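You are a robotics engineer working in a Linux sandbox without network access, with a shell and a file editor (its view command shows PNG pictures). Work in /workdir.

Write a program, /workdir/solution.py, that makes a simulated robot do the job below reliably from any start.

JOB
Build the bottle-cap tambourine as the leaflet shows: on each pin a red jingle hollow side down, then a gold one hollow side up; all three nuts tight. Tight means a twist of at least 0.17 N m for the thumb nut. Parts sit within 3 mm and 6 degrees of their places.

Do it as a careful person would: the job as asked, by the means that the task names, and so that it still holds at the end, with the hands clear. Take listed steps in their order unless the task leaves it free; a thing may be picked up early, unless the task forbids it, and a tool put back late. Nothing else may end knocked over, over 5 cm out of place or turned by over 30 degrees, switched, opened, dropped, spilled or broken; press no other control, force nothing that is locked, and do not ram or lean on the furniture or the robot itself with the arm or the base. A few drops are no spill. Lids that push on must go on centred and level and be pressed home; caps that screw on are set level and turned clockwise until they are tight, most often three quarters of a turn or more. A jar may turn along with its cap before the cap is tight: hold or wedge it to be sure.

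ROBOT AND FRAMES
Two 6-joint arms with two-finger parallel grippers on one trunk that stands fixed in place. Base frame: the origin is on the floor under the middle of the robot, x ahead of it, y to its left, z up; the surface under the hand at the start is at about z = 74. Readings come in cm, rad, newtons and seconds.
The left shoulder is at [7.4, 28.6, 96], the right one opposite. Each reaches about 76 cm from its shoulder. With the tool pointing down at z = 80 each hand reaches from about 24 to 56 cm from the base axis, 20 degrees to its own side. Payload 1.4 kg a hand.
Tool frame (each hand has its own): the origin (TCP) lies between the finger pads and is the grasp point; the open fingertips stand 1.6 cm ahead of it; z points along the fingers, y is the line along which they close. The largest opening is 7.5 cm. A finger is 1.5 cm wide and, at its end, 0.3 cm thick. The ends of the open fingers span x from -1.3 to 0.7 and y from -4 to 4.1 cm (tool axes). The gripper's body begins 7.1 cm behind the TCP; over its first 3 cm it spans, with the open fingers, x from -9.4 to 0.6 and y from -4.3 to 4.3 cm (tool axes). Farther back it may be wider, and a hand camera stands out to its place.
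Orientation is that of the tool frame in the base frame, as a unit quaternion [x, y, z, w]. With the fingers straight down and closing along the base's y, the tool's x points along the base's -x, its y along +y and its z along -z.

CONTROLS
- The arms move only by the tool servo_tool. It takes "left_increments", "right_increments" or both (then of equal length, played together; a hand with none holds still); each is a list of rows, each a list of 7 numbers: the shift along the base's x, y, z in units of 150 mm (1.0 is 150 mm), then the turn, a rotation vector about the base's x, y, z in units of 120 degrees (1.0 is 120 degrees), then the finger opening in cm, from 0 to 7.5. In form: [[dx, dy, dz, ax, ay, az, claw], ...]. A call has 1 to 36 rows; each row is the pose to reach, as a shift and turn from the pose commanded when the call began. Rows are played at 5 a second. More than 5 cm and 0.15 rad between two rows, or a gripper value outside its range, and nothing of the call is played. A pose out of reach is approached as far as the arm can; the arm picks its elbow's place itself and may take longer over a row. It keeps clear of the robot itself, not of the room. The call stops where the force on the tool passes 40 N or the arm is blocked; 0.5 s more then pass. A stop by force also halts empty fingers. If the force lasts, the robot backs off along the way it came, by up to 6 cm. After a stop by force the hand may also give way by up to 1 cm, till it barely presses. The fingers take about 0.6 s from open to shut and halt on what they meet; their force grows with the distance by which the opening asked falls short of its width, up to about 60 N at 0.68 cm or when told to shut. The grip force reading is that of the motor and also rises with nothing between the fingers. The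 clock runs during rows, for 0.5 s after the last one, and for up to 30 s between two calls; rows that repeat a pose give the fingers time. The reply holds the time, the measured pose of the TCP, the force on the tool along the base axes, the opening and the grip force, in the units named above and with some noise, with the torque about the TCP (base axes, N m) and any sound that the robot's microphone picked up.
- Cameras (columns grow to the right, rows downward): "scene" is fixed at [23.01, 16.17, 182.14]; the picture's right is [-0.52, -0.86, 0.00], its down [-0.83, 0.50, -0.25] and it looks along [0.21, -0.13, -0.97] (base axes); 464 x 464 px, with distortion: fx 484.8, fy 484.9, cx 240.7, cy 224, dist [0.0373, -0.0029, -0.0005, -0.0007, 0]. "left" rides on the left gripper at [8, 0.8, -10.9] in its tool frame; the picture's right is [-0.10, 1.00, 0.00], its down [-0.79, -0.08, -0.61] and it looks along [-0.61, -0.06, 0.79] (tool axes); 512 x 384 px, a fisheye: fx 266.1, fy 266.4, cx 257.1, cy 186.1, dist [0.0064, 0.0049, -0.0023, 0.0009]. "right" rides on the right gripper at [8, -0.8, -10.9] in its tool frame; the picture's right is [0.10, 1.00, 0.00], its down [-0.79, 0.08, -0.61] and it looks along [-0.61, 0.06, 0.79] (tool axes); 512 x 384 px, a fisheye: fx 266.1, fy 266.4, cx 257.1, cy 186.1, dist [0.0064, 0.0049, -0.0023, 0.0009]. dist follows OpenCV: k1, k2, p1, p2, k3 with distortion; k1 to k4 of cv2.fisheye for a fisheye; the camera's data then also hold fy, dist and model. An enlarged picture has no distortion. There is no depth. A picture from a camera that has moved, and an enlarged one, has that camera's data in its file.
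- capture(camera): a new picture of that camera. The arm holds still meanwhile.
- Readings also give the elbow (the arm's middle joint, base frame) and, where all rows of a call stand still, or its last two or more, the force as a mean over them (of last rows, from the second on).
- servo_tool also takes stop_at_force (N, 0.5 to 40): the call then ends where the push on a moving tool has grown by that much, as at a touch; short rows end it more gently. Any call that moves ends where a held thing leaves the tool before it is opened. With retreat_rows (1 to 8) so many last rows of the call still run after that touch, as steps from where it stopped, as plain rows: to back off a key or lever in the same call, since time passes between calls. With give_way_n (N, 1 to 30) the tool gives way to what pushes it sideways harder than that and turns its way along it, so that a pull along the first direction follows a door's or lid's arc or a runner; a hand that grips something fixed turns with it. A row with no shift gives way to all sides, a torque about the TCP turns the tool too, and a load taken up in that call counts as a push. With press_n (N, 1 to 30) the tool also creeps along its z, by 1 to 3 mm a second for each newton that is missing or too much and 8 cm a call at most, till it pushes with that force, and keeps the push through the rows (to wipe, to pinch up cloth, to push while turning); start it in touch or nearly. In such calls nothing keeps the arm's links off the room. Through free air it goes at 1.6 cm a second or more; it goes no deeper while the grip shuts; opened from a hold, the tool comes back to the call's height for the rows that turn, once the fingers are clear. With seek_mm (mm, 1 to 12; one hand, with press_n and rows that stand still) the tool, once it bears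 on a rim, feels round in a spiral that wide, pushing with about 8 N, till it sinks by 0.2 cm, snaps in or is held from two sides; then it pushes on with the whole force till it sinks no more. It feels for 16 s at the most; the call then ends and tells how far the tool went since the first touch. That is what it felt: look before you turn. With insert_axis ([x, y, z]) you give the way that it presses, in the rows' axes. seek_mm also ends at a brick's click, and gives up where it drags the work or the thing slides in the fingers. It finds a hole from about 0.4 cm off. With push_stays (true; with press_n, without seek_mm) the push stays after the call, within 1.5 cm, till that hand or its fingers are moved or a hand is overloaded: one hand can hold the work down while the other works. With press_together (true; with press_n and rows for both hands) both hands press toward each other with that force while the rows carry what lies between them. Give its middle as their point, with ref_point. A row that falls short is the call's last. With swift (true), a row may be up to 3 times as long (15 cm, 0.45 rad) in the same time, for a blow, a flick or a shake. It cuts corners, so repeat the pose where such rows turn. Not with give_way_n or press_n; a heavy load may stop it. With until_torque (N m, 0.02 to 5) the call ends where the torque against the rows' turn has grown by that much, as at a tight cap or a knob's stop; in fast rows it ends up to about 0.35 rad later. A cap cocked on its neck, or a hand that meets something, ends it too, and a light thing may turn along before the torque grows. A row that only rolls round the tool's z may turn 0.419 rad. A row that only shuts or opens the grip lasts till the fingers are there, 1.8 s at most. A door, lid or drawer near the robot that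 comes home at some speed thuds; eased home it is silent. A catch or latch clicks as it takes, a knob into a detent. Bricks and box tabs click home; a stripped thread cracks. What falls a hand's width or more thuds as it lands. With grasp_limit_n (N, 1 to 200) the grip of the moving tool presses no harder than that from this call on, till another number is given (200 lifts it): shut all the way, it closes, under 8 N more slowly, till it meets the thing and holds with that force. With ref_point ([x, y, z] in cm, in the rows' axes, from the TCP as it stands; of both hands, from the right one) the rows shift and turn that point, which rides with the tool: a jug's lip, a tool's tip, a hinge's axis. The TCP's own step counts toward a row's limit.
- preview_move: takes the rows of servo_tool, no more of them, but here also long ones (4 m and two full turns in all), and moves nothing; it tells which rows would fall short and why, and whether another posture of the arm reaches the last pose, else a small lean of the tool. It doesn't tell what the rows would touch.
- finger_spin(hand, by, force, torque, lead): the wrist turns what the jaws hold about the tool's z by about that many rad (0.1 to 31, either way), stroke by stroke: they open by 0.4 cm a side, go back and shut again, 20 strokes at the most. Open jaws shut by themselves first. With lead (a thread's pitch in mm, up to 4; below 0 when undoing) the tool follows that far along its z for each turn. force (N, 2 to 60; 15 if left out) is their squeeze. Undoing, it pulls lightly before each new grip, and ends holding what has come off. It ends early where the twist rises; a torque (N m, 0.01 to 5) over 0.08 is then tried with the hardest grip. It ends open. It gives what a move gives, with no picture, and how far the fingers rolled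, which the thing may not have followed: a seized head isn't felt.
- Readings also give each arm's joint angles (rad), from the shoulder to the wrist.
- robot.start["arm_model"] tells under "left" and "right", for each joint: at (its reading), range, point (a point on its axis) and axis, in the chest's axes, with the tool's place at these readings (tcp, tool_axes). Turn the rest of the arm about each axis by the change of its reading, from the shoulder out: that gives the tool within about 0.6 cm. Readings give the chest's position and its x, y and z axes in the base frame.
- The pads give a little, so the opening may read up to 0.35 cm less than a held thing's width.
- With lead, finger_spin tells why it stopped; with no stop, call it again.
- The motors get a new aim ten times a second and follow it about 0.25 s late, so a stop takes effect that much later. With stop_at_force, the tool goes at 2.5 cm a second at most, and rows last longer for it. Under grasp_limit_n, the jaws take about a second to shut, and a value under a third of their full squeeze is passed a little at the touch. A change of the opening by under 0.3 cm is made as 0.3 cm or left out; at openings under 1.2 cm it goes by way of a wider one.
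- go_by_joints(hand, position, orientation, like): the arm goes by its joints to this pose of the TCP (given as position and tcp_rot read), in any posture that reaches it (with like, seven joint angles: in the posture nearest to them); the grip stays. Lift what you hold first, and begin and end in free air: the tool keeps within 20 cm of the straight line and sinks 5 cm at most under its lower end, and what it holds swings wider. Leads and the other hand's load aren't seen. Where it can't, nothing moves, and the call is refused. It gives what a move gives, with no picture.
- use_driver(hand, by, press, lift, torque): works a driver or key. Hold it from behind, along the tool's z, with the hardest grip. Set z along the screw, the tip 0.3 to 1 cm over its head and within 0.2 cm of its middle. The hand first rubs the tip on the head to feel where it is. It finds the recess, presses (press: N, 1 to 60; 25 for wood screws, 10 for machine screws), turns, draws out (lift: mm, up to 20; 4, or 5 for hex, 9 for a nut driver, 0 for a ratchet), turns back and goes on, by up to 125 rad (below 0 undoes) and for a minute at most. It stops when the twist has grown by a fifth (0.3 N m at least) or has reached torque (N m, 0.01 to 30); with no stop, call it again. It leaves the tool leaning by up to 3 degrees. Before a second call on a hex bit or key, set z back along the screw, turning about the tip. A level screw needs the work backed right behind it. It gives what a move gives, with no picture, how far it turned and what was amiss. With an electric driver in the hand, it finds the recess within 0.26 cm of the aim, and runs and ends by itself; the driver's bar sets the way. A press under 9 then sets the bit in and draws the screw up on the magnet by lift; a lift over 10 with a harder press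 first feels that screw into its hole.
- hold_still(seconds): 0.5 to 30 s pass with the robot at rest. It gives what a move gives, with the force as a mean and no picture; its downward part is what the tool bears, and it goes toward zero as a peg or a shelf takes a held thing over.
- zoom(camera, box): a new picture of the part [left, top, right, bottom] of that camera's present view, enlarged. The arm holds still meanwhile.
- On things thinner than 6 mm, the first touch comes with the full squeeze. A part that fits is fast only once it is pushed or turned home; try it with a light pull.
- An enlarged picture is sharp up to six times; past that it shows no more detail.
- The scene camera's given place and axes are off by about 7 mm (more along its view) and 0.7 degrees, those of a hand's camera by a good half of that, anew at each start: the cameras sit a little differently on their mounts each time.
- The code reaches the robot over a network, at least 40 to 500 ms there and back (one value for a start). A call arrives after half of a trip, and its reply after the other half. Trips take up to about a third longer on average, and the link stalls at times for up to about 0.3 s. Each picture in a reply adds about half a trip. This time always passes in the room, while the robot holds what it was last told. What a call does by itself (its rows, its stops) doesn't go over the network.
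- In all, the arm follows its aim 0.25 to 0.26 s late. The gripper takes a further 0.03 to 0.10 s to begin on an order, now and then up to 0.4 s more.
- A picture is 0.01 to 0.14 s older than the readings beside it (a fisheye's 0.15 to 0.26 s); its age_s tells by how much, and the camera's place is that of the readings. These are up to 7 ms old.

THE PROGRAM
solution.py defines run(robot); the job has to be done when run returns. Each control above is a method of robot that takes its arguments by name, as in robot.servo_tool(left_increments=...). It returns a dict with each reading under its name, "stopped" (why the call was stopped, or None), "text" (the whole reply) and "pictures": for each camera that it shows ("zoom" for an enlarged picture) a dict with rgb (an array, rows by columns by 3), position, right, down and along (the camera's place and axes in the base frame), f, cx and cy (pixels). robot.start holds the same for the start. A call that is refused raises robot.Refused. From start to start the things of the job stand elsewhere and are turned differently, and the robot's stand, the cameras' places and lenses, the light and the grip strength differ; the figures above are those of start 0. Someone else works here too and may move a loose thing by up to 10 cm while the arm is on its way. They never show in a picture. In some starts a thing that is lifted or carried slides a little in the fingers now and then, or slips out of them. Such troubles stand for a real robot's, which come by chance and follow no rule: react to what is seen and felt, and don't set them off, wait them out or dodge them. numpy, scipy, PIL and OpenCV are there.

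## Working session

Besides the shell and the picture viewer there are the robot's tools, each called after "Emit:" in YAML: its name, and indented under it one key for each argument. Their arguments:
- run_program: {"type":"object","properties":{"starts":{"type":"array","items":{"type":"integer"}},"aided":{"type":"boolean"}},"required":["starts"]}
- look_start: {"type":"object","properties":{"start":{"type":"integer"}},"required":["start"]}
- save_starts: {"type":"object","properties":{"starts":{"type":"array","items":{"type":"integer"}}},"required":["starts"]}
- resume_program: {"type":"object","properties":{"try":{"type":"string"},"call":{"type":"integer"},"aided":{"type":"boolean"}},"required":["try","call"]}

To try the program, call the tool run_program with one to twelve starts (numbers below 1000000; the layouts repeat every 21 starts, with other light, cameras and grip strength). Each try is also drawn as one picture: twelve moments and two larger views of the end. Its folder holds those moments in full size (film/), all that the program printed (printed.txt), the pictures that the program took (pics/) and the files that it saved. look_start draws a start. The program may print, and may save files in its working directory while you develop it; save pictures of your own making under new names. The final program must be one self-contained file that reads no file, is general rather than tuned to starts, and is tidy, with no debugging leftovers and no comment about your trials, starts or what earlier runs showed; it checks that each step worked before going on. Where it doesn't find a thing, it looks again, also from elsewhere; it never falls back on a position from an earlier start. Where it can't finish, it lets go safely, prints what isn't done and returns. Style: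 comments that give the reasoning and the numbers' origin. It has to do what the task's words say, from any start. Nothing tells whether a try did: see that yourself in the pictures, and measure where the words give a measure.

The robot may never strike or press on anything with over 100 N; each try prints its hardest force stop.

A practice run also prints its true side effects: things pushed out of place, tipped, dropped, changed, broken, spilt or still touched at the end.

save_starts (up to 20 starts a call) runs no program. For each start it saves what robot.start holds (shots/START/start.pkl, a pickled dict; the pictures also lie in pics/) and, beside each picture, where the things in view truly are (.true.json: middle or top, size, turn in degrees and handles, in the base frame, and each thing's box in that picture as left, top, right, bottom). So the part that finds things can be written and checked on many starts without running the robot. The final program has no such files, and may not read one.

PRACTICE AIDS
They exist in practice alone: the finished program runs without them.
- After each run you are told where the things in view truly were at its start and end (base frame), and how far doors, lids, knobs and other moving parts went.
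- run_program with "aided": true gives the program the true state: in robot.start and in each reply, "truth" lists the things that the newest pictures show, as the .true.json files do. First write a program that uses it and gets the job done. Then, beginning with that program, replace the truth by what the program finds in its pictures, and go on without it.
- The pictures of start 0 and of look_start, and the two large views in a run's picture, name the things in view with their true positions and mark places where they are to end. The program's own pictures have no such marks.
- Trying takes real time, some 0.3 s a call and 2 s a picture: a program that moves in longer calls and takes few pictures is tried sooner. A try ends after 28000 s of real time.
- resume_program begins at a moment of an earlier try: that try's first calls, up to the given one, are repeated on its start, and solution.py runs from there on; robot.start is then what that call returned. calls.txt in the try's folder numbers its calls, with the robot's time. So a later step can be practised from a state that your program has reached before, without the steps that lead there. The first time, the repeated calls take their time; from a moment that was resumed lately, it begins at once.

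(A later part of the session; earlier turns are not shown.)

```bash
cd /workdir && cat src/40_bench.py
```

```text
# ---------------------------------------------------------------- what lies where

TEAL_TOP = STAND_TOP + HOOP_THICK
PEG_RADIUS, PEG_TOP = 0.75, 77.0     # the jingles wait on pegs on the tray
CAP = BEAD.high + HOOP_THICK        # the fitted teal hoop's top over the pinned hoop's
SEAT = {RED: 0.0, GOLD: RED.high, BEAD: 0.0, NUT: CAP}      # where a fitted part's underside is, over the hoop
POSTS = {RED: PINS, GOLD: PINS, BEAD: BOLTS, NUT: BOLTS}
# Radius (cm), turn toward the middle and lean of the hand for pictures that show all within reach at least twice.
OUTLOOKS = ((25, -0.3, -0.2), (29, -0.3, 0.15), (38, -0.2, 0.42), (38, 0.25, 0.42), (27, 0.6, 0.0), (25, 0.2, -0.25))


def merged(sightings, least=0):
    """One place for each thing among sightings (place, weight) that weigh enough together, the weightiest first."""
    groups = []
    for place, weight in sightings:
        near = [g for g in groups if g[0][2] == place[2] and apart(np.mean(g, axis=0), place) < 2.5]
        near[0].append([*place, weight]) if near else groups.append([[*place, weight]])
    groups.sort(key=lambda g: -np.sum(g, axis=0)[3])
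    return [np.median(g, axis=0)[:3] for g in groups if np.sum(g, axis=0)[3] > least]


def cells_near(places, radius):
    return np.any([np.hypot(GRID_X - p[0], GRID_Y - p[1]) < radius for p in places] or [GRID_X < 0], axis=0)


class Bench:
    """What is known of the things on the table, and the looking that keeps it true."""

    def __init__(self, robot):
        self.arms = self.left, self.right = Arm(robot, "left"), Arm(robot, "right")
        self.left.other, self.right.other = self.right, self.left
        self.hoop = self.teal = None        # poses of the two hoops' tops
        self.capped = False                 # whether the teal hoop is on
        self.loose = {kind: [] for kind in POSTS}       # where the parts that still wait stand
        self.fitted = {kind: [] for kind in POSTS}      # the posts that have theirs
        self.pending = None                 # (kind, post) of a part that may or may not be on
        self.ruled_out = []                 # (kind, place) where no such part could be found or taken
        self.pegs, self.stand = [], None
        self.searches, self.stocked = 0, False

    # -- the whole table

    def outlook(self, arm, radius, inward, lean):
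        bearing = -arm.side * inward
        return pose(hand_axes(bearing, lean), np.r_[(arm.base + radius * heading(bearing))[:2], 95])

    def park(self, arm):
        """Out of the other arm's way and view."""
        T = self.outlook(arm, 27, -0.3, 0.15)
        if np.abs(gap(T, arm.pose)).max() > 1.5:
            arm.move(*arm.way_to(T, 86), pace=4.5)

    def sweep(self, arm):
        """Wide pictures of the arm's half of the table."""
        self.park(arm.other)
        views, arm.opening = [], 7.5
        aside = 0.1 * (self.searches % 3)     # each new search looks from elsewhere
        for radius, inward, lean in OUTLOOKS:
            # Leaning back takes the wrist close to its limit, and the calibration may put it beyond.
            T = next(filter(arm.bend, (self.outlook(arm, radius, inward + aside, lean + more) for more in (0, 0.1, 0.2))))
            arm.arrive(*([T] if views else arm.way_to(T, 86)), pace=4.5)
            views.append(arm.capture())
        return views

    def circle_round(self, arm, place, half=130, suits=lambda T: True):
        """Zooms of a place from above, from both sides and from low down; by default they take in a whole hoop."""
        views, arm.opening = [], 7.5
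        sides = [(roll, lean, 28) for roll in (0.9, 0.7, 0.5, 0.3, 1.3) for lean in (0.35, 0.5, 0.62)]
        for choices in ([(0, lean, 31) for lean in (0.05, 0.15, 0.25, 0.35, 0.45, 0.55, -0.15, -0.3)], sides,
                        [(0, 0.65, 27), (0, 0.7, 34)], [(-roll, *rest) for roll, *rest in sides]):
            for roll, lean, distance in choices:
                R = hand_axes(arm.bearing(place) - arm.side * roll, lean)
                sight = R @ [-np.sin(0.33), 0, np.cos(0.33)]      # the middle of what the fingers leave in view
                T = pose(R, place - distance * sight - R @ arm.mount[:3, 3])
                if arm.bend(T) > 0.65 and suits(T):
                    arm.arrive(*([T] if views else arm.way_to(T, 86)), pace=4.5)
                    views.append(arm.zoom([256, 100], half))
                    break
        return views

    def sight_rings(self, views, colour, z):
        """Fits of a hoop of this colour, in those pictures that show one."""
        spots = [(view, *spot_ring(view, colour, z)) for view in views]
        fits = [fit_at(view, lambda eye: ring_edges(eye, colour), flat_pose(place), [3, 3, 2, 0.08, 0.08, 1e-3], 1.5)
                for view, place, match in spots if match > 0.35]
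        return [fit for fit in fits if fit.share > 0.55]

    def survey(self):
        """Find everything, and calibrate the arms on the two hoops."""
        views, rings = [], {HOOP_TOP: [], TEAL_TOP: []}
        for arm in self.arms:
            wide = self.sweep(arm)
            arm.grey = table_grey(wide)
            rings[HOOP_TOP] += self.sight_rings(wide, "wood", HOOP_TOP)
            rings[TEAL_TOP] += self.sight_rings(wide, "teal", TEAL_TOP)
            if not rings[HOOP_TOP]:
                raise Trouble("the pinned hoop is not in sight")
            zooms = self.circle_round(arm, max(rings[HOOP_TOP], key=lambda fit: fit.share).pose[:3, 3])
            arm.fingertips = find_fingertips(zooms)
            rings[HOOP_TOP] += self.sight_rings(zooms, "wood", HOOP_TOP)
            views += wide
        misfits = calibrate(self.arms, rings)
        log("misfits", misfits.round(1))
        if np.median(misfits) > 6:      # with six unknowns a sighting, about 2.4 is to be expected
            raise Trouble("the pictures of the hoops do not agree")
        self.place_hoop([fit for fit in rings[HOOP_TOP] if fit.view.fisheye is None])
        self.take_stock(views)

    def place_hoop(self, fits):
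        if not fits:
            raise Trouble("the pinned hoop is not in sight")
        self.hoop = flat_pose([*np.median([fit.pose[:2, 3] for fit in fits], axis=0), HOOP_TOP], spot_yaw(fits, self.capped))
        log("hoop", self.hoop[:3, 3], "%.0f" % np.degrees(wrapped(yaw_of(self.hoop) + np.pi / 4)))

    def look_around(self):
        """Find everything anew, after something was not where or as it should be."""
        self.searches += 1
        if self.hoop is None:
            return self.survey()
        views = [view for arm in self.arms for view in self.sweep(arm)]
        colour, z = ("teal", HOOP_TOP + CAP) if self.capped else ("wood", HOOP_TOP)
        places = [fit.pose[:3, 3] for fit in self.sight_rings(views, colour, z)] or [self.hoop[:3, 3]]
        zooms = self.circle_round(self.right, np.median(places, axis=0))
        self.place_hoop(self.sight_rings(zooms, colour, z))
        if self.pending:
            kind, k = self.pending
            seat = self.seat(kind, k)
            if sum(apart(p, seat) < 1 for view in zooms for p, _ in spot_parts(view, kind, seat[2])) >= 2:
                self.fitted[kind].append(k)
                log("   is on after all", kind.name, k)
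            self.pending = None
        self.take_stock(views)

    def take_stock(self, views):
        """The loose parts, the teal hoop and the bare table, from wide pictures."""
        for kind in POSTS:
            needed = len(POSTS[kind]) - len(self.fitted[kind])
            if kind.jingle:
                places = merged(seen for view in views for seen in self.seen_on_pegs(view, kind))
            else:       # when a part may have been dropped, a new place needs two good sightings
                places = merged((seen for view in views for seen in self.seen_on_table(view, kind)), 1.5 * self.stocked)
            if kind.jingle and self.stocked:        # only one that was never lifted is sure to sit level
                places = [p for p in places if self.listed(kind, p)]
            self.loose[kind] = [p for p in places if not self.doubts(kind, p)][:needed]
            if kind.jingle and not self.stocked:
                self.pegs = self.pegs + self.loose[kind]
            if self.stocked:
                self.list_strays(views, kind, needed)
            log("   ", kind.name, np.round(self.loose[kind], 1).reshape(-1, 3).tolist())
        self.stocked = True
        if not self.capped:
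            fits = self.sight_rings(views, "teal", TEAL_TOP)
            if not fits:
                raise Trouble("the teal hoop is not in sight")
            x, y, z = np.median([fit.pose[:3, 3] for fit in fits], axis=0)
            self.teal = flat_pose([x, y, TEAL_TOP if self.stand is None or z > HOOP_TOP + 0.75 else HOOP_TOP])
            self.stand = self.teal[:3, 3] if self.teal[2, 3] > HOOP_TOP else self.stand
            log("teal", self.teal[:3, 3], z)
        self.map_table(views)

    def listed(self, kind, place):
        """Whether a part of this kind was left standing there."""
        return any(p[2] == place[2] and apart(p, place) < 1.2 for p in self.loose[kind])

    def doubts(self, kind, place):
        return sum(other is kind and apart(p, place) < 1.5 for other, p in self.ruled_out)

    def known_things(self, colour, but=None):
        """All of this colour whose place is known, as (foot, radius, height)."""
        things = [(p, kind.radius, kind.high) for kind in POSTS if kind.colour == colour
                  for p in self.loose[kind] + [self.seat(kind, k) for k in self.fitted[kind]] if p is not but]
        if colour == "gold":
            things += [(apply(self.hoop, post_at(k)), PIN_RADIUS, PIN_HIGH) for k in PINS]
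        if colour == "brown":
            things += [(np.r_[p[:2], TRAY_TOP], PEG_RADIUS, PEG_TOP - TRAY_TOP) for p in self.pegs]
        return things

    def seat(self, kind, k):
        return apply(self.hoop, post_at(k) + SEAT[kind] * UP)

    def list_strays(self, views, kind, needed):
        """A part that is not accounted for may lie anyhow and on anything."""
        for _ in range(needed - len(self.loose[kind])):
            heights, votes = stray_votes(views, kind, self.known_things(kind.colour))
            votes *= self.in_range([GRID_X, GRID_Y])
            for other, p in self.ruled_out:
                votes[:, cells_near([p], 2.5)] *= 0.7 if other is kind else 1
            level, *cell = np.unravel_index(votes.argmax(), votes.shape)
            log("    stray", kind.name, GRID_X[tuple(cell)], GRID_Y[tuple(cell)], heights[level], "votes %.1f" % votes.max())
            if votes.max() > 0.5:
                self.loose[kind].append(np.array([GRID_X[tuple(cell)], GRID_Y[tuple(cell)], heights[level]]) - kind.middle)

    def in_range(self, place):
        return np.minimum(*(apart(place, arm.base) for arm in self.arms)) < 80

    def seen_on_pegs(self, view, kind):
        """Jingles that wait on the tray have wood around them."""
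        return [(place, 1) for place, plain in spot_parts(view, kind, kind.rest)
                if plain < 0.75 and self.in_range(place) and apart(place, self.hoop[:3, 3]) > HOOP_OUTER + 1.5]

    def seen_on_table(self, view, kind):
        """Parts on the table, weighted by how much bare table is around them. What is on a peg or post isn't one."""
        alike = (GOLD, NUT) if kind is NUT else (kind,)
        taken = [self.seat(other, k) for other in alike for k in self.fitted[other]] + self.loose[GOLD] * (kind is NUT)
        taken += [peg - 0.7 * (kind is BEAD) * UP for peg in self.pegs]      # the pegs' feet look like beads
        for place, plain in spot_parts(view, kind, TABLE):
            uv = view.project(place + kind.high / 2 * UP)
            if self.in_range(place) and all(apart(view.on_level(uv, other[2] + 0.3), other) > 2.2 for other in taken):
                yield place, np.interp(plain, [0.5, 0.75], [0.05, 1]) + 2 * self.listed(kind, place)

    def on_table(self):
        return [(kind, p) for kind in POSTS for p in self.loose[kind] if p[2] < TABLE + 0.5]

    def map_table(self, views):
        """How far each spot is from anything that stays (edge, tray, stand, leaflet), and those things as discs."""
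        bare = sum(from_above(view, view.layer("table"), TABLE) > 0.5 for view in views) >= 2
        top = ndimage.binary_fill_holes(bare)
        movable = cells_near([self.hoop[:3, 3]], HOOP_OUTER + 1.2 + 2 * self.capped)
        movable |= cells_near([p for _, p in self.on_table()], 2.8)
        bare |= movable & ndimage.binary_closing(top, iterations=5)
        taken = ndimage.binary_opening(~bare, np.ones((3, 3)))      # specks under 1.5 cm are dirt or grain
        self.room = ndimage.distance_transform_edt(np.pad(~taken, 1))[1:-1, 1:-1] * GRID
        # The fingertips may brush the stand and the tray.
        known = np.where(cells_near([self.stand], 15), STAND_TOP - 0.2, (TRAY_TOP - 0.3) * cells_near(self.pegs, 7))
        cells = np.stack([GRID_X, GRID_Y, known], -1)[::3, ::3][(taken & (top | (known > 0)))[::3, ::3]]
        self.low_things = [[x, y, 0.9, z] for x, y, z in cells if z]
        self.tall_things = [[x, y, 2.0, TABLE + 30] for x, y, z in cells if not z]
        rows = top[(GRID_X[:, 0] > 40) & (GRID_X[:, 0] < 70)]
        self.ends = np.median([GRID_Y[0, row][[0, -1]] for row in rows if row.any()], axis=0)

    def cramped(self, hand, *poses):
        """Whether hand or wrist would be over something that may be tall, or past the table's end, where a wall may be."""
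        points = np.vstack([apply(T, np.vstack([hand, WRIST])) for T in poses])
        over_table = self.ends[0] < points[:, 1].min() < points[:, 1].max() < self.ends[1]
        return clearance(points, self.tall_things) < 0 or not over_table

    def room_at(self, places):
        cells = (np.asarray(places)[..., :2] - [GRID_X[0, 0], GRID_Y[0, 0]]) / GRID
        return ndimage.map_coordinates(self.room, np.moveaxis(np.atleast_2d(cells), -1, 0), order=1)

    def post_discs(self, hoop):
        discs = []
        for k in range(8):
            x, y, _ = apply(hoop, post_at(k))
            discs += [[x, y, 0.3, HOOP_TOP + post_high(k)]]
            discs += [[x, y, kind.radius, HOOP_TOP + SEAT[kind] + kind.high] for kind in POSTS if k in self.fitted[kind]]
        return discs

    def obstacles(self, but=None, hoop=True):
        """All that a hand has to keep clear of, except the part at the place but."""
        discs = self.low_things + [[*p[:2], kind.radius, p[2] + kind.high]
                                   for kind in POSTS for p in self.loose[kind] if p is not but]
        discs += [[*p[:2], PEG_RADIUS, PEG_TOP] for p in self.pegs]
        if not self.capped and but is not self.teal:
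            discs += ring_discs(self.teal[:3, 3], self.teal[2, 3])
        if hoop:
            discs += ring_discs(self.hoop[:3, 3], HOOP_TOP + CAP * self.capped) + self.post_discs(self.hoop)
        return discs

    # -- from close by

    def rods(self):
        """The stretches of the posts that still show: (post, radius, from, to), heights over the hoop."""
        if self.capped:
            return [(k, BOLT_RADIUS, CAP + 0.1, BOLT_HIGH - 0.15) for k in BOLTS if k not in self.fitted[NUT]]
        return ([(k, BOLT_RADIUS, 2.4 if k in self.fitted[BEAD] else 0.2, BOLT_HIGH - 0.15) for k in BOLTS] +
                [(k, PIN_RADIUS, 0.2 + 0.65 * sum(k in self.fitted[j] for j in (RED, GOLD)), PIN_HIGH - 0.15) for k in PINS])

    def body_edges(self, eye):
        if self.capped:
            return [(points + CAP * UP, *rest) for points, *rest in teal_edges(eye - CAP * UP, holes=False)]
        return ring_edges(eye, "wood")

    def hoop_edges(self, eye):
        flanks = [flank for k, *rod in self.rods() for flank in rod_edges(eye, [post_at(k)], *rod, "any")]
        return self.body_edges(eye) + flanks

    def refit_hoop(self, view, reach=0.7, span=0.12, least=0.3):
        """The hoop's pose as this picture shows it, free of the arm's errors."""
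        ring = fit_at(view, self.body_edges, self.hoop, [1, 1, 0.3, 0.005, 0.005, 1e-3], reach)
        if ring.share < least:
            raise Trouble("the hoop is not where it was")
        if self.capped:     # only a wide picture shows enough of the holes
            angle, margin = wrapped(spot_holes(view, ring.local @ flat_pose(CAP * UP)), np.pi / 4), view.fisheye is not None
        else:
            angle, margin = scan_turn(view, ring.local, self.rods(), span)
        guess = ring.local @ flat_pose([0, 0, 0], angle * (margin > 0.5))
        fit = Fit(view, self.hoop_edges, guess, [0.1, 0.1, 0.1, 0.002, 0.002, 0.005], 0.1)
        log("   hoop", gap(fit.pose, self.hoop)[:3], np.degrees(gap(fit.pose, self.hoop)[3:]), "share %.2f margin %.1f" % (ring.share, margin))
        self.hoop = flat_pose([*fit.pose[:2, 3], HOOP_TOP], yaw_of(fit.pose))
        return fit.pose

    def turn_to_match(self, k, place):
        """Correct the hoop's turn by where its post k was seen."""
        x, y, _ = place - self.hoop[:3, 3]
        self.hoop = flat_pose(self.hoop[:3, 3], np.arctan2(y, x) - k * np.pi / 4)

    def tip_of(self, arm, k):
        """The tip of post k as the arm's camera sees it now."""
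        view = arm.zoom_on(apply(self.hoop, post_at(k) + 2 * UP), 125)
        tip = apply(self.refit_hoop(view), post_at(k) + UP * post_high(k))
        if self.capped:     # the teal hoop has play on the bolts
            fit = fit_at(view, bolt_end_edges, flat_pose(tip), [0.3, 0.3, 0.01, 1e-3, 1e-3, 1e-3], 0.4)
            log("   bolt", fit.pose[:3, 3] - tip, "share %.2f" % fit.share)
            if fit.share < 0.3:
                raise Trouble("the bolt's end is not in sight")
            tip = fit.pose[:3, 3]
            self.turn_to_match(k, tip)
        return tip

    def find_part(self, arm, kind, place, within=2.6):
        """Where the part that was near place stands now. A thing of another size would seem too high or low."""
        view = arm.zoom_on(place + kind.high * UP, 70)
        places = [p for p, _ in spot_parts(view, kind, place[2]) if apart(p, place) < within]
        guess = min(places, key=lambda p: apart(p, place), default=place)
        fit = fit_at(view, kind.edges, flat_pose(guess), [1, 1, 0.15, 0.01, 0.01, 1e-3], 0.5, kind.rough)
        seen = fit.pose[:3, 3]
        log("   found", kind.name, int(guess is not place), seen - place, "share %.2f" % fit.share)
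        if fit.share < 0.45 or apart(seen, place) > within + 0.5 or abs(seen[2] - place[2]) > 1.8:
            self.ruled_out.append((kind, place))
            raise Trouble("no %s stands at %s" % (kind.name, np.round(place[:2])))
        return seen

    def examine(self, kind, place):
        """The pose of a part near place that may lie any way up, from zooms from all sides."""
        arm = min(self.arms, key=lambda arm: apart(place, arm.base))
        self.park(arm.other)

        def suits(T):       # from nearer than x = 14 the robot's stand is in the camera's way
            return (T @ arm.mount)[0, 3] > 14 and not self.cramped(hand_points(7.5), T) and (not near_trunk(T) or arm.has_room(T))

        views = self.circle_round(arm, place + kind.middle, 60, suits)
        if len(views) < 2:
            raise Trouble("no hand can look at the %s at %s" % (kind.name, np.round(place[:2])))
        heights, votes = stray_votes(views, kind, self.known_things(kind.colour, place))
        level, *cell = np.unravel_index((votes * cells_near([place], 6)).argmax(), votes.shape)
        middle = np.array([GRID_X[tuple(cell)], GRID_Y[tuple(cell)], heights[level]])
        tilts = [np.zeros(3)] + [tilt * heading(k * np.pi / 3) for tilt, count in ((0.8, 6), (1.5, 3)) for k in range(count)]
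        guesses = [turn(tilt) @ turn([flip, 0, 0]) for tilt in tilts for flip in (0, np.pi)[:1 + kind.jingle]]
        fit = max((fit_at(views[0], kind.tumbled_edges, pose(R, middle - R @ kind.middle), [1, 1, 1, 0.4, 0.4, 1e-3], 0.8, 0.1, views[1:])
                   for R in guesses), key=lambda fit: fit.match)
        log("   examined", kind.name, len(views), "voted", middle, "fit", apply(fit.pose, kind.middle), "axis", fit.pose[:3, 2], "share %.2f" % fit.share)
        if fit.share < 0.3:
            raise Trouble("no %s lies at %s" % (kind.name, np.round(place[:2])))
        return fit.pose

    def held_part(self, arm, kind, guess):
        """The part's pose in the tool's frame. Its range follows from its size alone, so the guess gets a say in that."""
        view = arm.zoom_on(apply(arm.pose @ guess, kind.high / 2 * UP), 46)
        expected = inverse(arm.mount) @ guess
        fit = Fit(view, kind.pinched_edges, expected, [0.5, 0.5, 0.3, 0.03, 0.03, 1e-3], 0.5, kind.rough)
        sight = fit.local[:3, 3] / np.linalg.norm(fit.local[:3, 3])
        farther = np.clip(gap(expected, fit.local)[:3] @ sight / 2, -0.08, 0.08)
        log("   held", gap(arm.mount @ fit.local, guess)[:3], np.degrees(gap(arm.mount @ fit.local, guess)[3:]), "share %.2f" % fit.share)
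        if fit.share < 0.45:
            raise Trouble("the %s is not in the fingers as it should be" % kind.name)
        return arm.mount @ shifted(fit.local, farther * sight)

    def find_teal(self, view, guess, reach):
        """The teal hoop's pose in the camera's frame, turned so that post 0 is one of its holes."""
        ring = Fit(view, lambda eye: teal_edges(eye, False), guess, [1, 1, 0.5, 0.03, 0.03, 1e-3], reach)
        if ring.share < 0.35:
            raise Trouble("the teal hoop is not where it should be")
        angle = wrapped(spot_holes(view, ring.local), np.pi / 4)
        fit = Fit(view, teal_edges, ring.local @ flat_pose([0, 0, 0], angle), [0.1, 0.1, 0.1, 0.01, 0.01, 0.02], 0.15)
        log("   teal", gap(fit.local, guess)[:3], np.degrees(angle), "share %.2f %.2f" % (ring.share, fit.share))
        return fit.local
```

```bash
cd /workdir && sed -n 1,360p src/50_job.py
```

```text
# ---------------------------------------------------------------- the job

NEAR = 28.0             # nothing is put down nearer to the trunk than this x
LEANS = (0.0, 0.1, 0.2, 0.3, 0.4, 0.5, 0.6, 0.7, -0.15, -0.3)   # rad; leaning the fingers outward adds up to 17 cm of reach
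# A stray part is tipped by taking it at one lean and letting it go at another. Up to these leans hand and camera
# clear the table; to turn a jingle over takes more, so it is let go 2 or 6 cm above it.
TIPPING, TIPPING_FAR = (0.0, 0.2, 0.45, 0.7, 0.9, -0.3, -0.55), (-0.75, -1.2)
# A part is let go this far over the hoop, with the fingertips clear of what is under it.
RELEASE = {RED: 0.95, GOLD: 1.1, BEAD: 0.5, NUT: CAP + 0.55}
PART_OPENING, RING_OPENING = 4.8, 6.0       # about 1 cm to spare on each side; the jingles wait 5.2 cm apart
RING_WIDTH = HOOP_OUTER - HOOP_INNER + 0.1  # flat pads don't get into the curve
# Where to aim (tool x, y; cm) after a part has met the tip of its post, which takes a miss of 0.15 cm.
RETRIES = [(0, 0), (0.12, 0), (-0.12, 0), (0, 0), (0, 0.13), (0, -0.13), (0.26, 0), (-0.26, 0)]
# N m beyond the free run: 0.17 are asked for, and a reading is good to 0.05. The less will do where the fingers slip.
TWIST, LEAST_TWIST = 0.3, 0.24
MOST_TURNS = 10         # a nut seats after 6 to 7 turns
FORTH, BACK = 0.22, 0.33        # rad a row that the wrist rolls, with the nut and empty
MOST_ATTEMPTS, MOST_TROUBLES = 70, 8        # at the job's 21 steps in all, and troubles in a row


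class Stance:
    """One way for a hand to hold a part that stands at some place."""

    def __init__(self, arm, lean, yaw, T, place=None, cost=0.0, cramped=False):
        self.arm, self.lean, self.yaw, self.pose, self.place, self.cramped = arm, lean, yaw, T, place, cramped
        self.cost = cost + 2 * cramped

    @cached_property
    def roomy(self):
        T = self.pose
        return not near_trunk(T) or self.arm.has_room(at_height(T, carry_height(T)), shifted(T, [-1, 0, 0]))

    @property
    def easy(self):
        """Clear of tall things, and with 1.5 cm of reach to spare."""
        outward = 1.5 * heading(self.arm.bearing(self.pose[:3, 3]))
        return not self.cramped and self.arm.bend(shifted(at_height(self.pose, carry_height(self.pose)), outward)) > 0


def like(stances):
    """The arms and leans that occur among these stances."""
    return list(dict.fromkeys((stance.arm, stance.lean) for stance in stances))


def pinch(kind, lies, yaw, lean):
    """The hand's pose across the middle of a part that has the pose lies, the fingertips no lower than what bears it."""
    R, middle = hand_axes(yaw, lean), apply(lies, kind.middle)
    depth = min(0.7, middle[2] - apply(lies, kind.rims)[:, 2].min() + 0.15)
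    corner = np.interp(lean, [-0.3, 0, 0.3], [-1.1, 0, 0.65])       # the lowest part of the fingertips
    return pose(R, middle - depth * UP - R @ [corner, 0, FINGERTIP])


def ring_grips(leans):
    """Hand poses in a ring's frame (origin on its top): across its width, midway between two posts."""
    for lean in leans:
        for k in np.arange(8) + 0.5:
            for way in (1, -1):
                R = hand_axes(k * np.pi / 4 + way * np.pi / 2, lean)
                # The fingertips span x from -1.3 to 0.7; their lowest corner stays just over the ring's underside.
                yield lean, pose(R, post_at(k) + (np.sin(lean) - 0.78) * UP - R @ [-0.3, 0, FINGERTIP])


class Job(Bench):
    def __init__(self, robot):
        super().__init__(robot)
        self.carried = None                 # (kind, stance, pose in the tool's frame) of what a hand holds
        self.tried = []                     # the stances used since the last step that worked
        self.turned = dict.fromkeys(BOLTS, 0.0)     # the turns that each nut has been given
        self.twist = dict.fromkeys(BOLTS, 0.0)      # and the most twist that it has taken
        self.settled = None                 # where the hoop was put to be worked on

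    # -- planning a carry

    def stances(self, kind, place, among=None, lies=None):
        """The ways to hold a part that stands at place. Small leans and rolls and a well bent elbow cost least.

        One that has the pose lies is held across its level diameter, even where that means brushing something.
        """
        discs, hand, found = self.obstacles(place), hand_points(PART_OPENING if lies is None else 2 * kind.radius + 1), []
        for arm, lean in among or product(self.arms, LEANS):
            failed = sum(old.arm is arm and old.lean == lean for old in self.tried)
            yaws = arm.bearing(place) + np.array([0, 0.5, -0.5, 1, -1, 1.5, -1.5])
            if lies is not None and abs(lies[2, 2]) < 0.97:
                yaws = np.arctan2(lies[1, 2], lies[0, 2]) + np.array([0, np.pi])
            for yaw in yaws:
                T = off_table(kind.grip(place, yaw, lean)) if lies is None else raised(pinch(kind, lies, yaw, lean), 0.35)
                bent = arm.bend(T, at_height(T, carry_height(T)))
                lack = max(0, 0.15 - clearance(apply(T, hand), discs)) if bent > 0.35 else np.inf
                if lack <= (0 if lies is None else 1):
                    hidden = max(0, 16 - (T @ arm.mount)[0, 3])     # the robot's stand gets in the camera's way
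                    roll = wrapped(yaw - arm.bearing(place))
                    cost = abs(lean) + 0.4 * abs(roll) + 1.5 * max(0, 0.8 - bent) + 0.2 * (failed + hidden) + 15 * lack
                    found.append(Stance(arm, lean, yaw, T, place, cost, self.cramped(hand, T)))
        return found

    def pair_up(self, firsts, lasts, cost=None):
        """The cheapest two stances of one arm. Unless a cost says otherwise the lean is kept, and the part stays level."""
        pairs = [(a, b) for a in firsts for b in lasts if a.arm is b.arm and (cost or a.lean == b.lean)]
        for a, b in sorted(pairs, key=lambda pair: pair[0].cost + pair[1].cost + (cost(*pair) if cost else 0)):
            self.park(a.arm.other)
            if a.roomy and b.roomy:
                return a, b

    def free_spots(self, near):
        """Places on the bare table, in easy reach and with room for the fingers, the nearest first."""
        spots = np.stack([GRID_X, GRID_Y, np.full_like(GRID_X, TABLE)], -1)[::5, ::5][self.room[::5, ::5] > 3.5]
        discs = self.obstacles(near) + [[*self.hoop[:2, 3], HOOP_OUTER + 1, CARRY]]
        return sorted((p for p in spots if p[0] > NEAR and self.ends[0] + 10 < p[1] < self.ends[1] - 10
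                       and 25 < min(apart(p, arm.base) for arm in self.arms) < 46
                       and clearance(p[None] - 9 * UP, discs) > 5), key=lambda p: apart(p, near))

    def plan_move(self, kind, firsts, spots):
        """Two stances that bring a part, level, to the first of these spots that it can be brought to."""
        for spot in spots if firsts else []:
            pair = self.pair_up(firsts, [last for last in self.stances(kind, spot, like(firsts)) if last.easy])
            if pair:
                return pair

    def plan_tipping(self, kind, firsts, ends):
        """Two stances that bring a part onto the bare table so that one of the directions ends comes to point up.

        A nut gets there by way of its rim. What can't be done from here leads to a spot where it can.
        """
        steady = 1.8 if kind is NUT and max(end[2] for end in ends) < -0.6 else kind.steady
        among = list(product({first.arm: None for first in firsts}, TIPPING + TIPPING_FAR * kind.jingle))
        lasts = [last for spot in self.free_spots(firsts[0].place)[:72:6] for last in self.stances(BEAD, spot, among) if last.easy]
        open_spots = [last.place for last in lasts if last.lean == max(TIPPING)]

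        def cost(first, last):
            upright = max(last.pose[2, :3] @ first.pose[:3, :3].T @ end for end in ends) > np.cos(steady)
            amiss = 0 if upright else 6 + 3 * all(spot is not last.place for spot in open_spots)
            bounce = (carry_height(last.pose) - CARRY) / self.room_at(last.place)[0]
            return amiss + bounce + 0.02 * apart(first.place, last.place)

        return self.pair_up(firsts, lasts, cost)

    # -- small parts

    def relist(self, kind, old, new):
        self.loose[kind] = [new if p is old else p for p in self.loose[kind]]
        return new

    def hover(self, stance, high, opening):
        """Stop where the fingertips are clear over a part that high."""
        self.tried.append(stance)
        stance.arm.opening = opening
        stance.arm.arrive(*stance.arm.way_to(raised(stance.pose, high + 1.8), CARRY))

    def lift(self, kind, stance, grip, lies, high):
        """Take the part that has the pose lies, with the hand at grip."""
        arm = stance.arm
        arm.come_down(grip, high + 1.2)
        arm.grip(22, 2 * kind.radius)
        self.loose[kind] = [p for p in self.loose[kind] if p is not stance.place]
        self.carried = kind, stance, inverse(arm.pose) @ lies
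        arm.move(raised(arm.pose, 1.2), pace=0.5)       # slowly off the peg

    def pick(self, kind, stance):
        log(kind.name, "from", stance.place, stance.arm.name, "lean", stance.lean, "roll %.1f" % (stance.yaw - stance.arm.bearing(stance.place)), "t", stance.arm.reply["t"])
        self.hover(stance, kind.high, PART_OPENING)
        seen = self.find_part(stance.arm, kind, stance.place)
        self.lift(kind, stance, kind.grip(seen, stance.yaw, stance.lean), flat_pose(seen), kind.high)

    def let_go(self):
        self.carried[1].arm.fingers(PART_OPENING)
        self.carried = None

    def set_down(self, stance):
        """Put the carried part at the stance's place, and return that."""
        kind, _, held = self.carried
        arm, R = stance.arm, stance.pose[:3, :3]
        rims = apply(held, kind.rims) @ R.T
        T = off_table(pose(R, stance.place - [*rims[:, :2].mean(0), rims[:, 2].min()]))
        arm.move(*arm.way_to(raised(T, 1.5), carry_height(T)))
        arm.move(raised(T, -0.3), pace=0.5, free=False)
        arm.relax()
        self.let_go()
        arm.rise(carry_height(T))
        self.loose[kind].append(stance.place)
        self.ruled_out = [(other, p) for other, p in self.ruled_out if apart(p, stance.place) > 3]
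        return stance.place

    def ferry(self, kind, place, suits, among=None):
        """Move a part to the nearest free spot that suits, and return that spot."""
        plan = self.plan_move(kind, self.stances(kind, place, among), islice(filter(suits, self.free_spots(place)), 40))
        if not plan:
            self.ruled_out.append((kind, place))
            raise Trouble("no hand can move the %s at %s" % (kind.name, np.round(place[:2])))
        log("ferry to", plan[1].place)
        self.pick(kind, plan[0])
        return self.set_down(plan[1])

    def retrieve(self, kind, place, up=None):
        """Get a stray part to stand right side up where it can be taken as usual, and return that place.

        Beads and nuts stand on either end, unless up tells which way the end now points that is to be on top.
        """
        self.ruled_out.append((kind, place))        # if this fails, the other parts have their turn first
        for _ in range(6):
            lies = self.examine(kind, place)
            axis, (x, y, z) = lies[:3, 2], apply(lies, kind.middle) - kind.middle
            ends = [axis] if kind.jingle else [axis, -axis] if up is None else [axis * np.sign(axis @ up)]
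            place = self.relist(kind, place, np.array([x, y, z if z > TABLE + 0.5 else TABLE]))
            firsts = self.stances(kind, place, product(self.arms, TIPPING), lies)
            if max(end[2] for end in ends) > 0.97 and (self.stances(kind, place) or not firsts):
                return place
            plan = firsts and self.plan_tipping(kind, firsts, ends)
            if not plan:
                break
            first, last = plan
            log("tip", first.arm.name, "lean", first.lean, last.lean, "roll %.1f %.1f" % (wrapped(first.yaw - first.arm.bearing(place)), last.yaw - last.arm.bearing(last.place)), "cost %.1f %.1f" % (first.cost, last.cost), last.place, "t", first.arm.reply["t"])
            self.hover(first, BEAD.high, 2 * kind.radius + 1)
            view = first.arm.zoom_on(place + kind.middle, 60)
            fit = fit_at(view, kind.tumbled_edges, lies, [0.2, 0.2, 0.2, 0.03, 0.03, 1e-3], 0.5, 0.1)
            log("   again", gap(fit.pose, lies)[:3], "share %.2f" % fit.share)
            lies = fit.pose if fit.share > 0.4 else lies        # from here it may be hidden
            self.lift(kind, first, pinch(kind, lies, first.yaw, first.lean), lies, BEAD.high)
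            place = self.set_down(last)
            up = None if up is None else last.pose[:3, :3] @ first.pose[:3, :3].T @ ends[0]
        raise Trouble("no hand can set up the %s at %s" % (kind.name, np.round(place[:2])))

    def draw_near(self, place):
        """Drag a nut that is too far off to be pinched, with the shut fingertips hooked behind it.

        With the camera turned to the side the hand can lean till it lies almost in line with the arm.
        """
        arm = min(self.arms, key=lambda arm: apart(place, arm.base))
        hand, discs, plans = hand_points(0), self.obstacles(place), []

        def hook(R, at):
            behind = R[:, 2] * [1, 1, 0] / np.linalg.norm(R[:2, 2])
            return pose(R, at + (NUT.radius + 0.8) * behind + 0.4 * UP - R @ [-0.1, 0, FINGERTIP])

        for lean, roll, aside, length in product((0.7, 0.8, 0.9, 1.0), (1.57, -1.57), (0, 0.2, -0.2, 0.4, -0.4), (8, 5, 3)):
            yaw = arm.bearing(place) + aside
            R, pull = hand_axes(yaw, lean) @ turn([0, 0, roll]), -length * heading(yaw)
            way = [hook(R, place + share * pull) for share in (0, 0.5, 1)]
            if self.room_at(place + pull)[0] > 2 and arm.bend(*way, at_height(way[0], CARRY)) > 0.45:
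                if clearance(np.vstack([apply(T, hand) for T in way]), discs) > 0.3:
                    plans.append((lean + abs(aside) - 0.1 * length + 2 * self.cramped(hand, *way), R, pull))
        if not plans:
            raise Trouble("no hand reaches the nut at %s" % np.round(place[:2]))
        _, R, pull = min(plans, key=lambda plan: plan[0])
        log("draw", place, pull, R[:, 2])
        self.park(arm.other)
        arm.opening = 0
        arm.arrive(*arm.way_to(raised(hook(R, place + pull), 6), CARRY), raised(hook(R, place), 3))
        seen = self.find_part(arm, NUT, place)
        arm.arrive(raised(hook(R, seen), 1.5), pace=1.0)
        pressed = raised(hook(R, seen), -1.2)       # a few newtons keep the tips on the table
        arm.move(pressed, pace=0.5, free=False)
        log("   on it", gap(arm.pose, hook(R, seen))[:3], arm.reply[arm.name + "_force"])
        arm.follow(arm.path_through([shifted(pressed, pull)], 0.8, arm.joints_for(pressed)), free=False)
        arm.move(raised(hook(R, seen + pull), 3), pace=1.0, rest=1)
        return self.relist(NUT, place, np.r_[self.find_part(arm, NUT, seen + pull, 4)[:2], TABLE])

    def thread(self, k, stance):
        """Bring the held part's hole onto post k. Returns the hand's pose with the hole at the post's tip, and that tip."""
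        kind, first, guess = self.carried
        arm, axes, held = stance.arm, stance.pose[:3, :3], guess
        tip, retries = apply(self.hoop, post_at(k) + UP * post_high(k)), list(RETRIES)
        for _ in range(len(RETRIES) + 3):
            point = apply(held, kind.mouth * UP)
            q = arm.joints_for(pose(axes, tip - axes @ point))
            if q is None or not retries:
                break
            over = kind.radius + kind.mouth + (0.9 if self.capped else 0.5)     # from that high the tip shows
            arm.arrive(*arm.way_to(arm.pose_at(arm.sunk(q, point, tip[2] + over)), CARRY))
            held = self.held_part(arm, kind, held)
            self.carried, point = (kind, first, held), apply(held, kind.mouth * UP) + [*retries[0], 0]
            tip = self.tip_of(arm, k)
            log("   miss", arm.landing(arm.q, [point], [tip]))
            for _ in range(4):
                t = arm.reply["t"]  # DEV
                aimed = arm.aim([point], [tip], 0.05)
                if not aimed:
                    break
                tip = self.tip_of(arm, k)
                log("   aimed", "%.1f s" % (arm.reply["t"] - t), arm.landing(arm.q, [point], [tip]))
                if np.linalg.norm(arm.landing(arm.q, [point], [tip])) < 0.075:
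                    break
            if not aimed:
                continue
            R = arm.pose_at(arm.sunk(arm.q, point, tip[2]))[:3, :3]
            entry = pose(R, tip - R @ point)
            self.pending = kind, k
            arm.sink(point, tip[2] - 0.5, raised(entry, -0.9))
            log("   down", apply(arm.pose, point) - tip, arm.reply[arm.name + "_force"])
            if apply(arm.pose, point)[2] < tip[2] - 0.55:       # a part that stands on the tip reads 0.2 to 0.3 lower
                return entry, tip
            log("   BLOCKED")
            retries.pop(0)
            arm.move(raised(arm.pose, 1.2), pace=0.6, free=False)
        raise Trouble("the %s does not go onto its post" % kind.name)

    def fit_part(self, kind, k):
        """Take a waiting part and put it on post k. Returns how much lower than expected it has come to sit."""
        if not self.loose[kind]:
            raise Trouble("a %s is missing" % kind.name)
        self.bring_hoop_near()
        # A stray part comes first, since it may be in the way of the others.
        place = min(self.loose[kind], key=lambda p: (self.doubts(kind, p), not kind.astray(p), apart(p, self.hoop[:3, 3])))
        if kind.astray(place):
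            place = self.retrieve(kind, place)
        # Leaning more than 0.5 rad, the camera is too low to judge the post's place; a stretched arm can't be aimed finely.
        lasts = [b for b in self.stances(kind, apply(self.hoop, post_at(k) + RELEASE[kind] * UP))
                 if b.lean <= 0.5 and b.arm.bend(raised(b.pose, 5)) > 0.62]
        for _ in range(3):
            if kind is NUT and not self.stances(kind, place):
                place = self.draw_near(place)
        plan = self.pair_up(self.stances(kind, place), lasts)
        if not plan:
            place = self.ferry(kind, place, lambda spot: any(arm.bend(kind.grip(spot, arm.bearing(spot), lean)) > 0.7
                                                             for arm, lean in like(lasts)))
            plan = self.pair_up(self.stances(kind, place), lasts)
        if not plan:
            raise Trouble("no hand can bring the %s to its post" % kind.name)
        arm = plan[0].arm
        self.pick(kind, plan[0])
        log("   to post", k, "roll %.1f" % (plan[1].yaw - arm.bearing(plan[1].pose[:3, 3])))
        entry, tip = self.thread(k, plan[1])
        if kind is not NUT:
            arm.move(raised(entry, RELEASE[kind] + kind.mouth - post_high(k)), pace=0.5, free=False)
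        self.let_go()
        arm.move(raised(entry, 1.0), pace=1.2, rest=1)
        seat = tip + (SEAT[kind] + 0.5 * (kind is NUT) - post_high(k)) * UP
        seen = self.find_part(arm, kind, seat, 0.8)
        if np.linalg.norm(seen - seat) > 0.8:
            raise Trouble("the %s does not sit on its post" % kind.name)
        self.fitted[kind].append(k)
        self.pending = None
        return seat[2] - seen[2]

    # -- the hoop as a whole

    def work_place(self):
        """Where the hoop should lie: the right hand serves all posts, and the left brings the teal hoop.

        Returns that place and the loose parts that stand in the way there.
        """
        here = self.hoop[:3, 3]
        need = min(HOOP_OUTER + 1, self.room_at(here)[0] - 0.3)
        best = (np.inf, here, [])
        for goal in [here] + [np.array([x, y, HOOP_TOP]) for x in range(37, 56) for y in range(-15, 16)]:
            way = np.linspace(here, goal, 12)
            far = max(0, apart(goal, self.right.base) - 47) + max(0, apart(goal, self.left.base) - 54)
            cost = far + 0.1 * apart(goal, here) + 2 * (goal is not here)
            if cost < best[0] and self.room_at(way).min() > need:
                in_way = [(kind, p) for kind, p in self.on_table()
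                          if goal is not here and min(apart(p, w) for w in way[1:]) < HOOP_OUTER + 3]
                best = min(best, (cost + len(in_way), goal, in_way), key=lambda choice: choice[0])
        return best[1:]

    def bring_hoop_near(self):
        here = self.hoop[:3, 3]
        if self.settled is not None and apart(here, self.settled) < 3:
            return
        goal, in_way = self.work_place()
        log("work place", goal, len(in_way))
```

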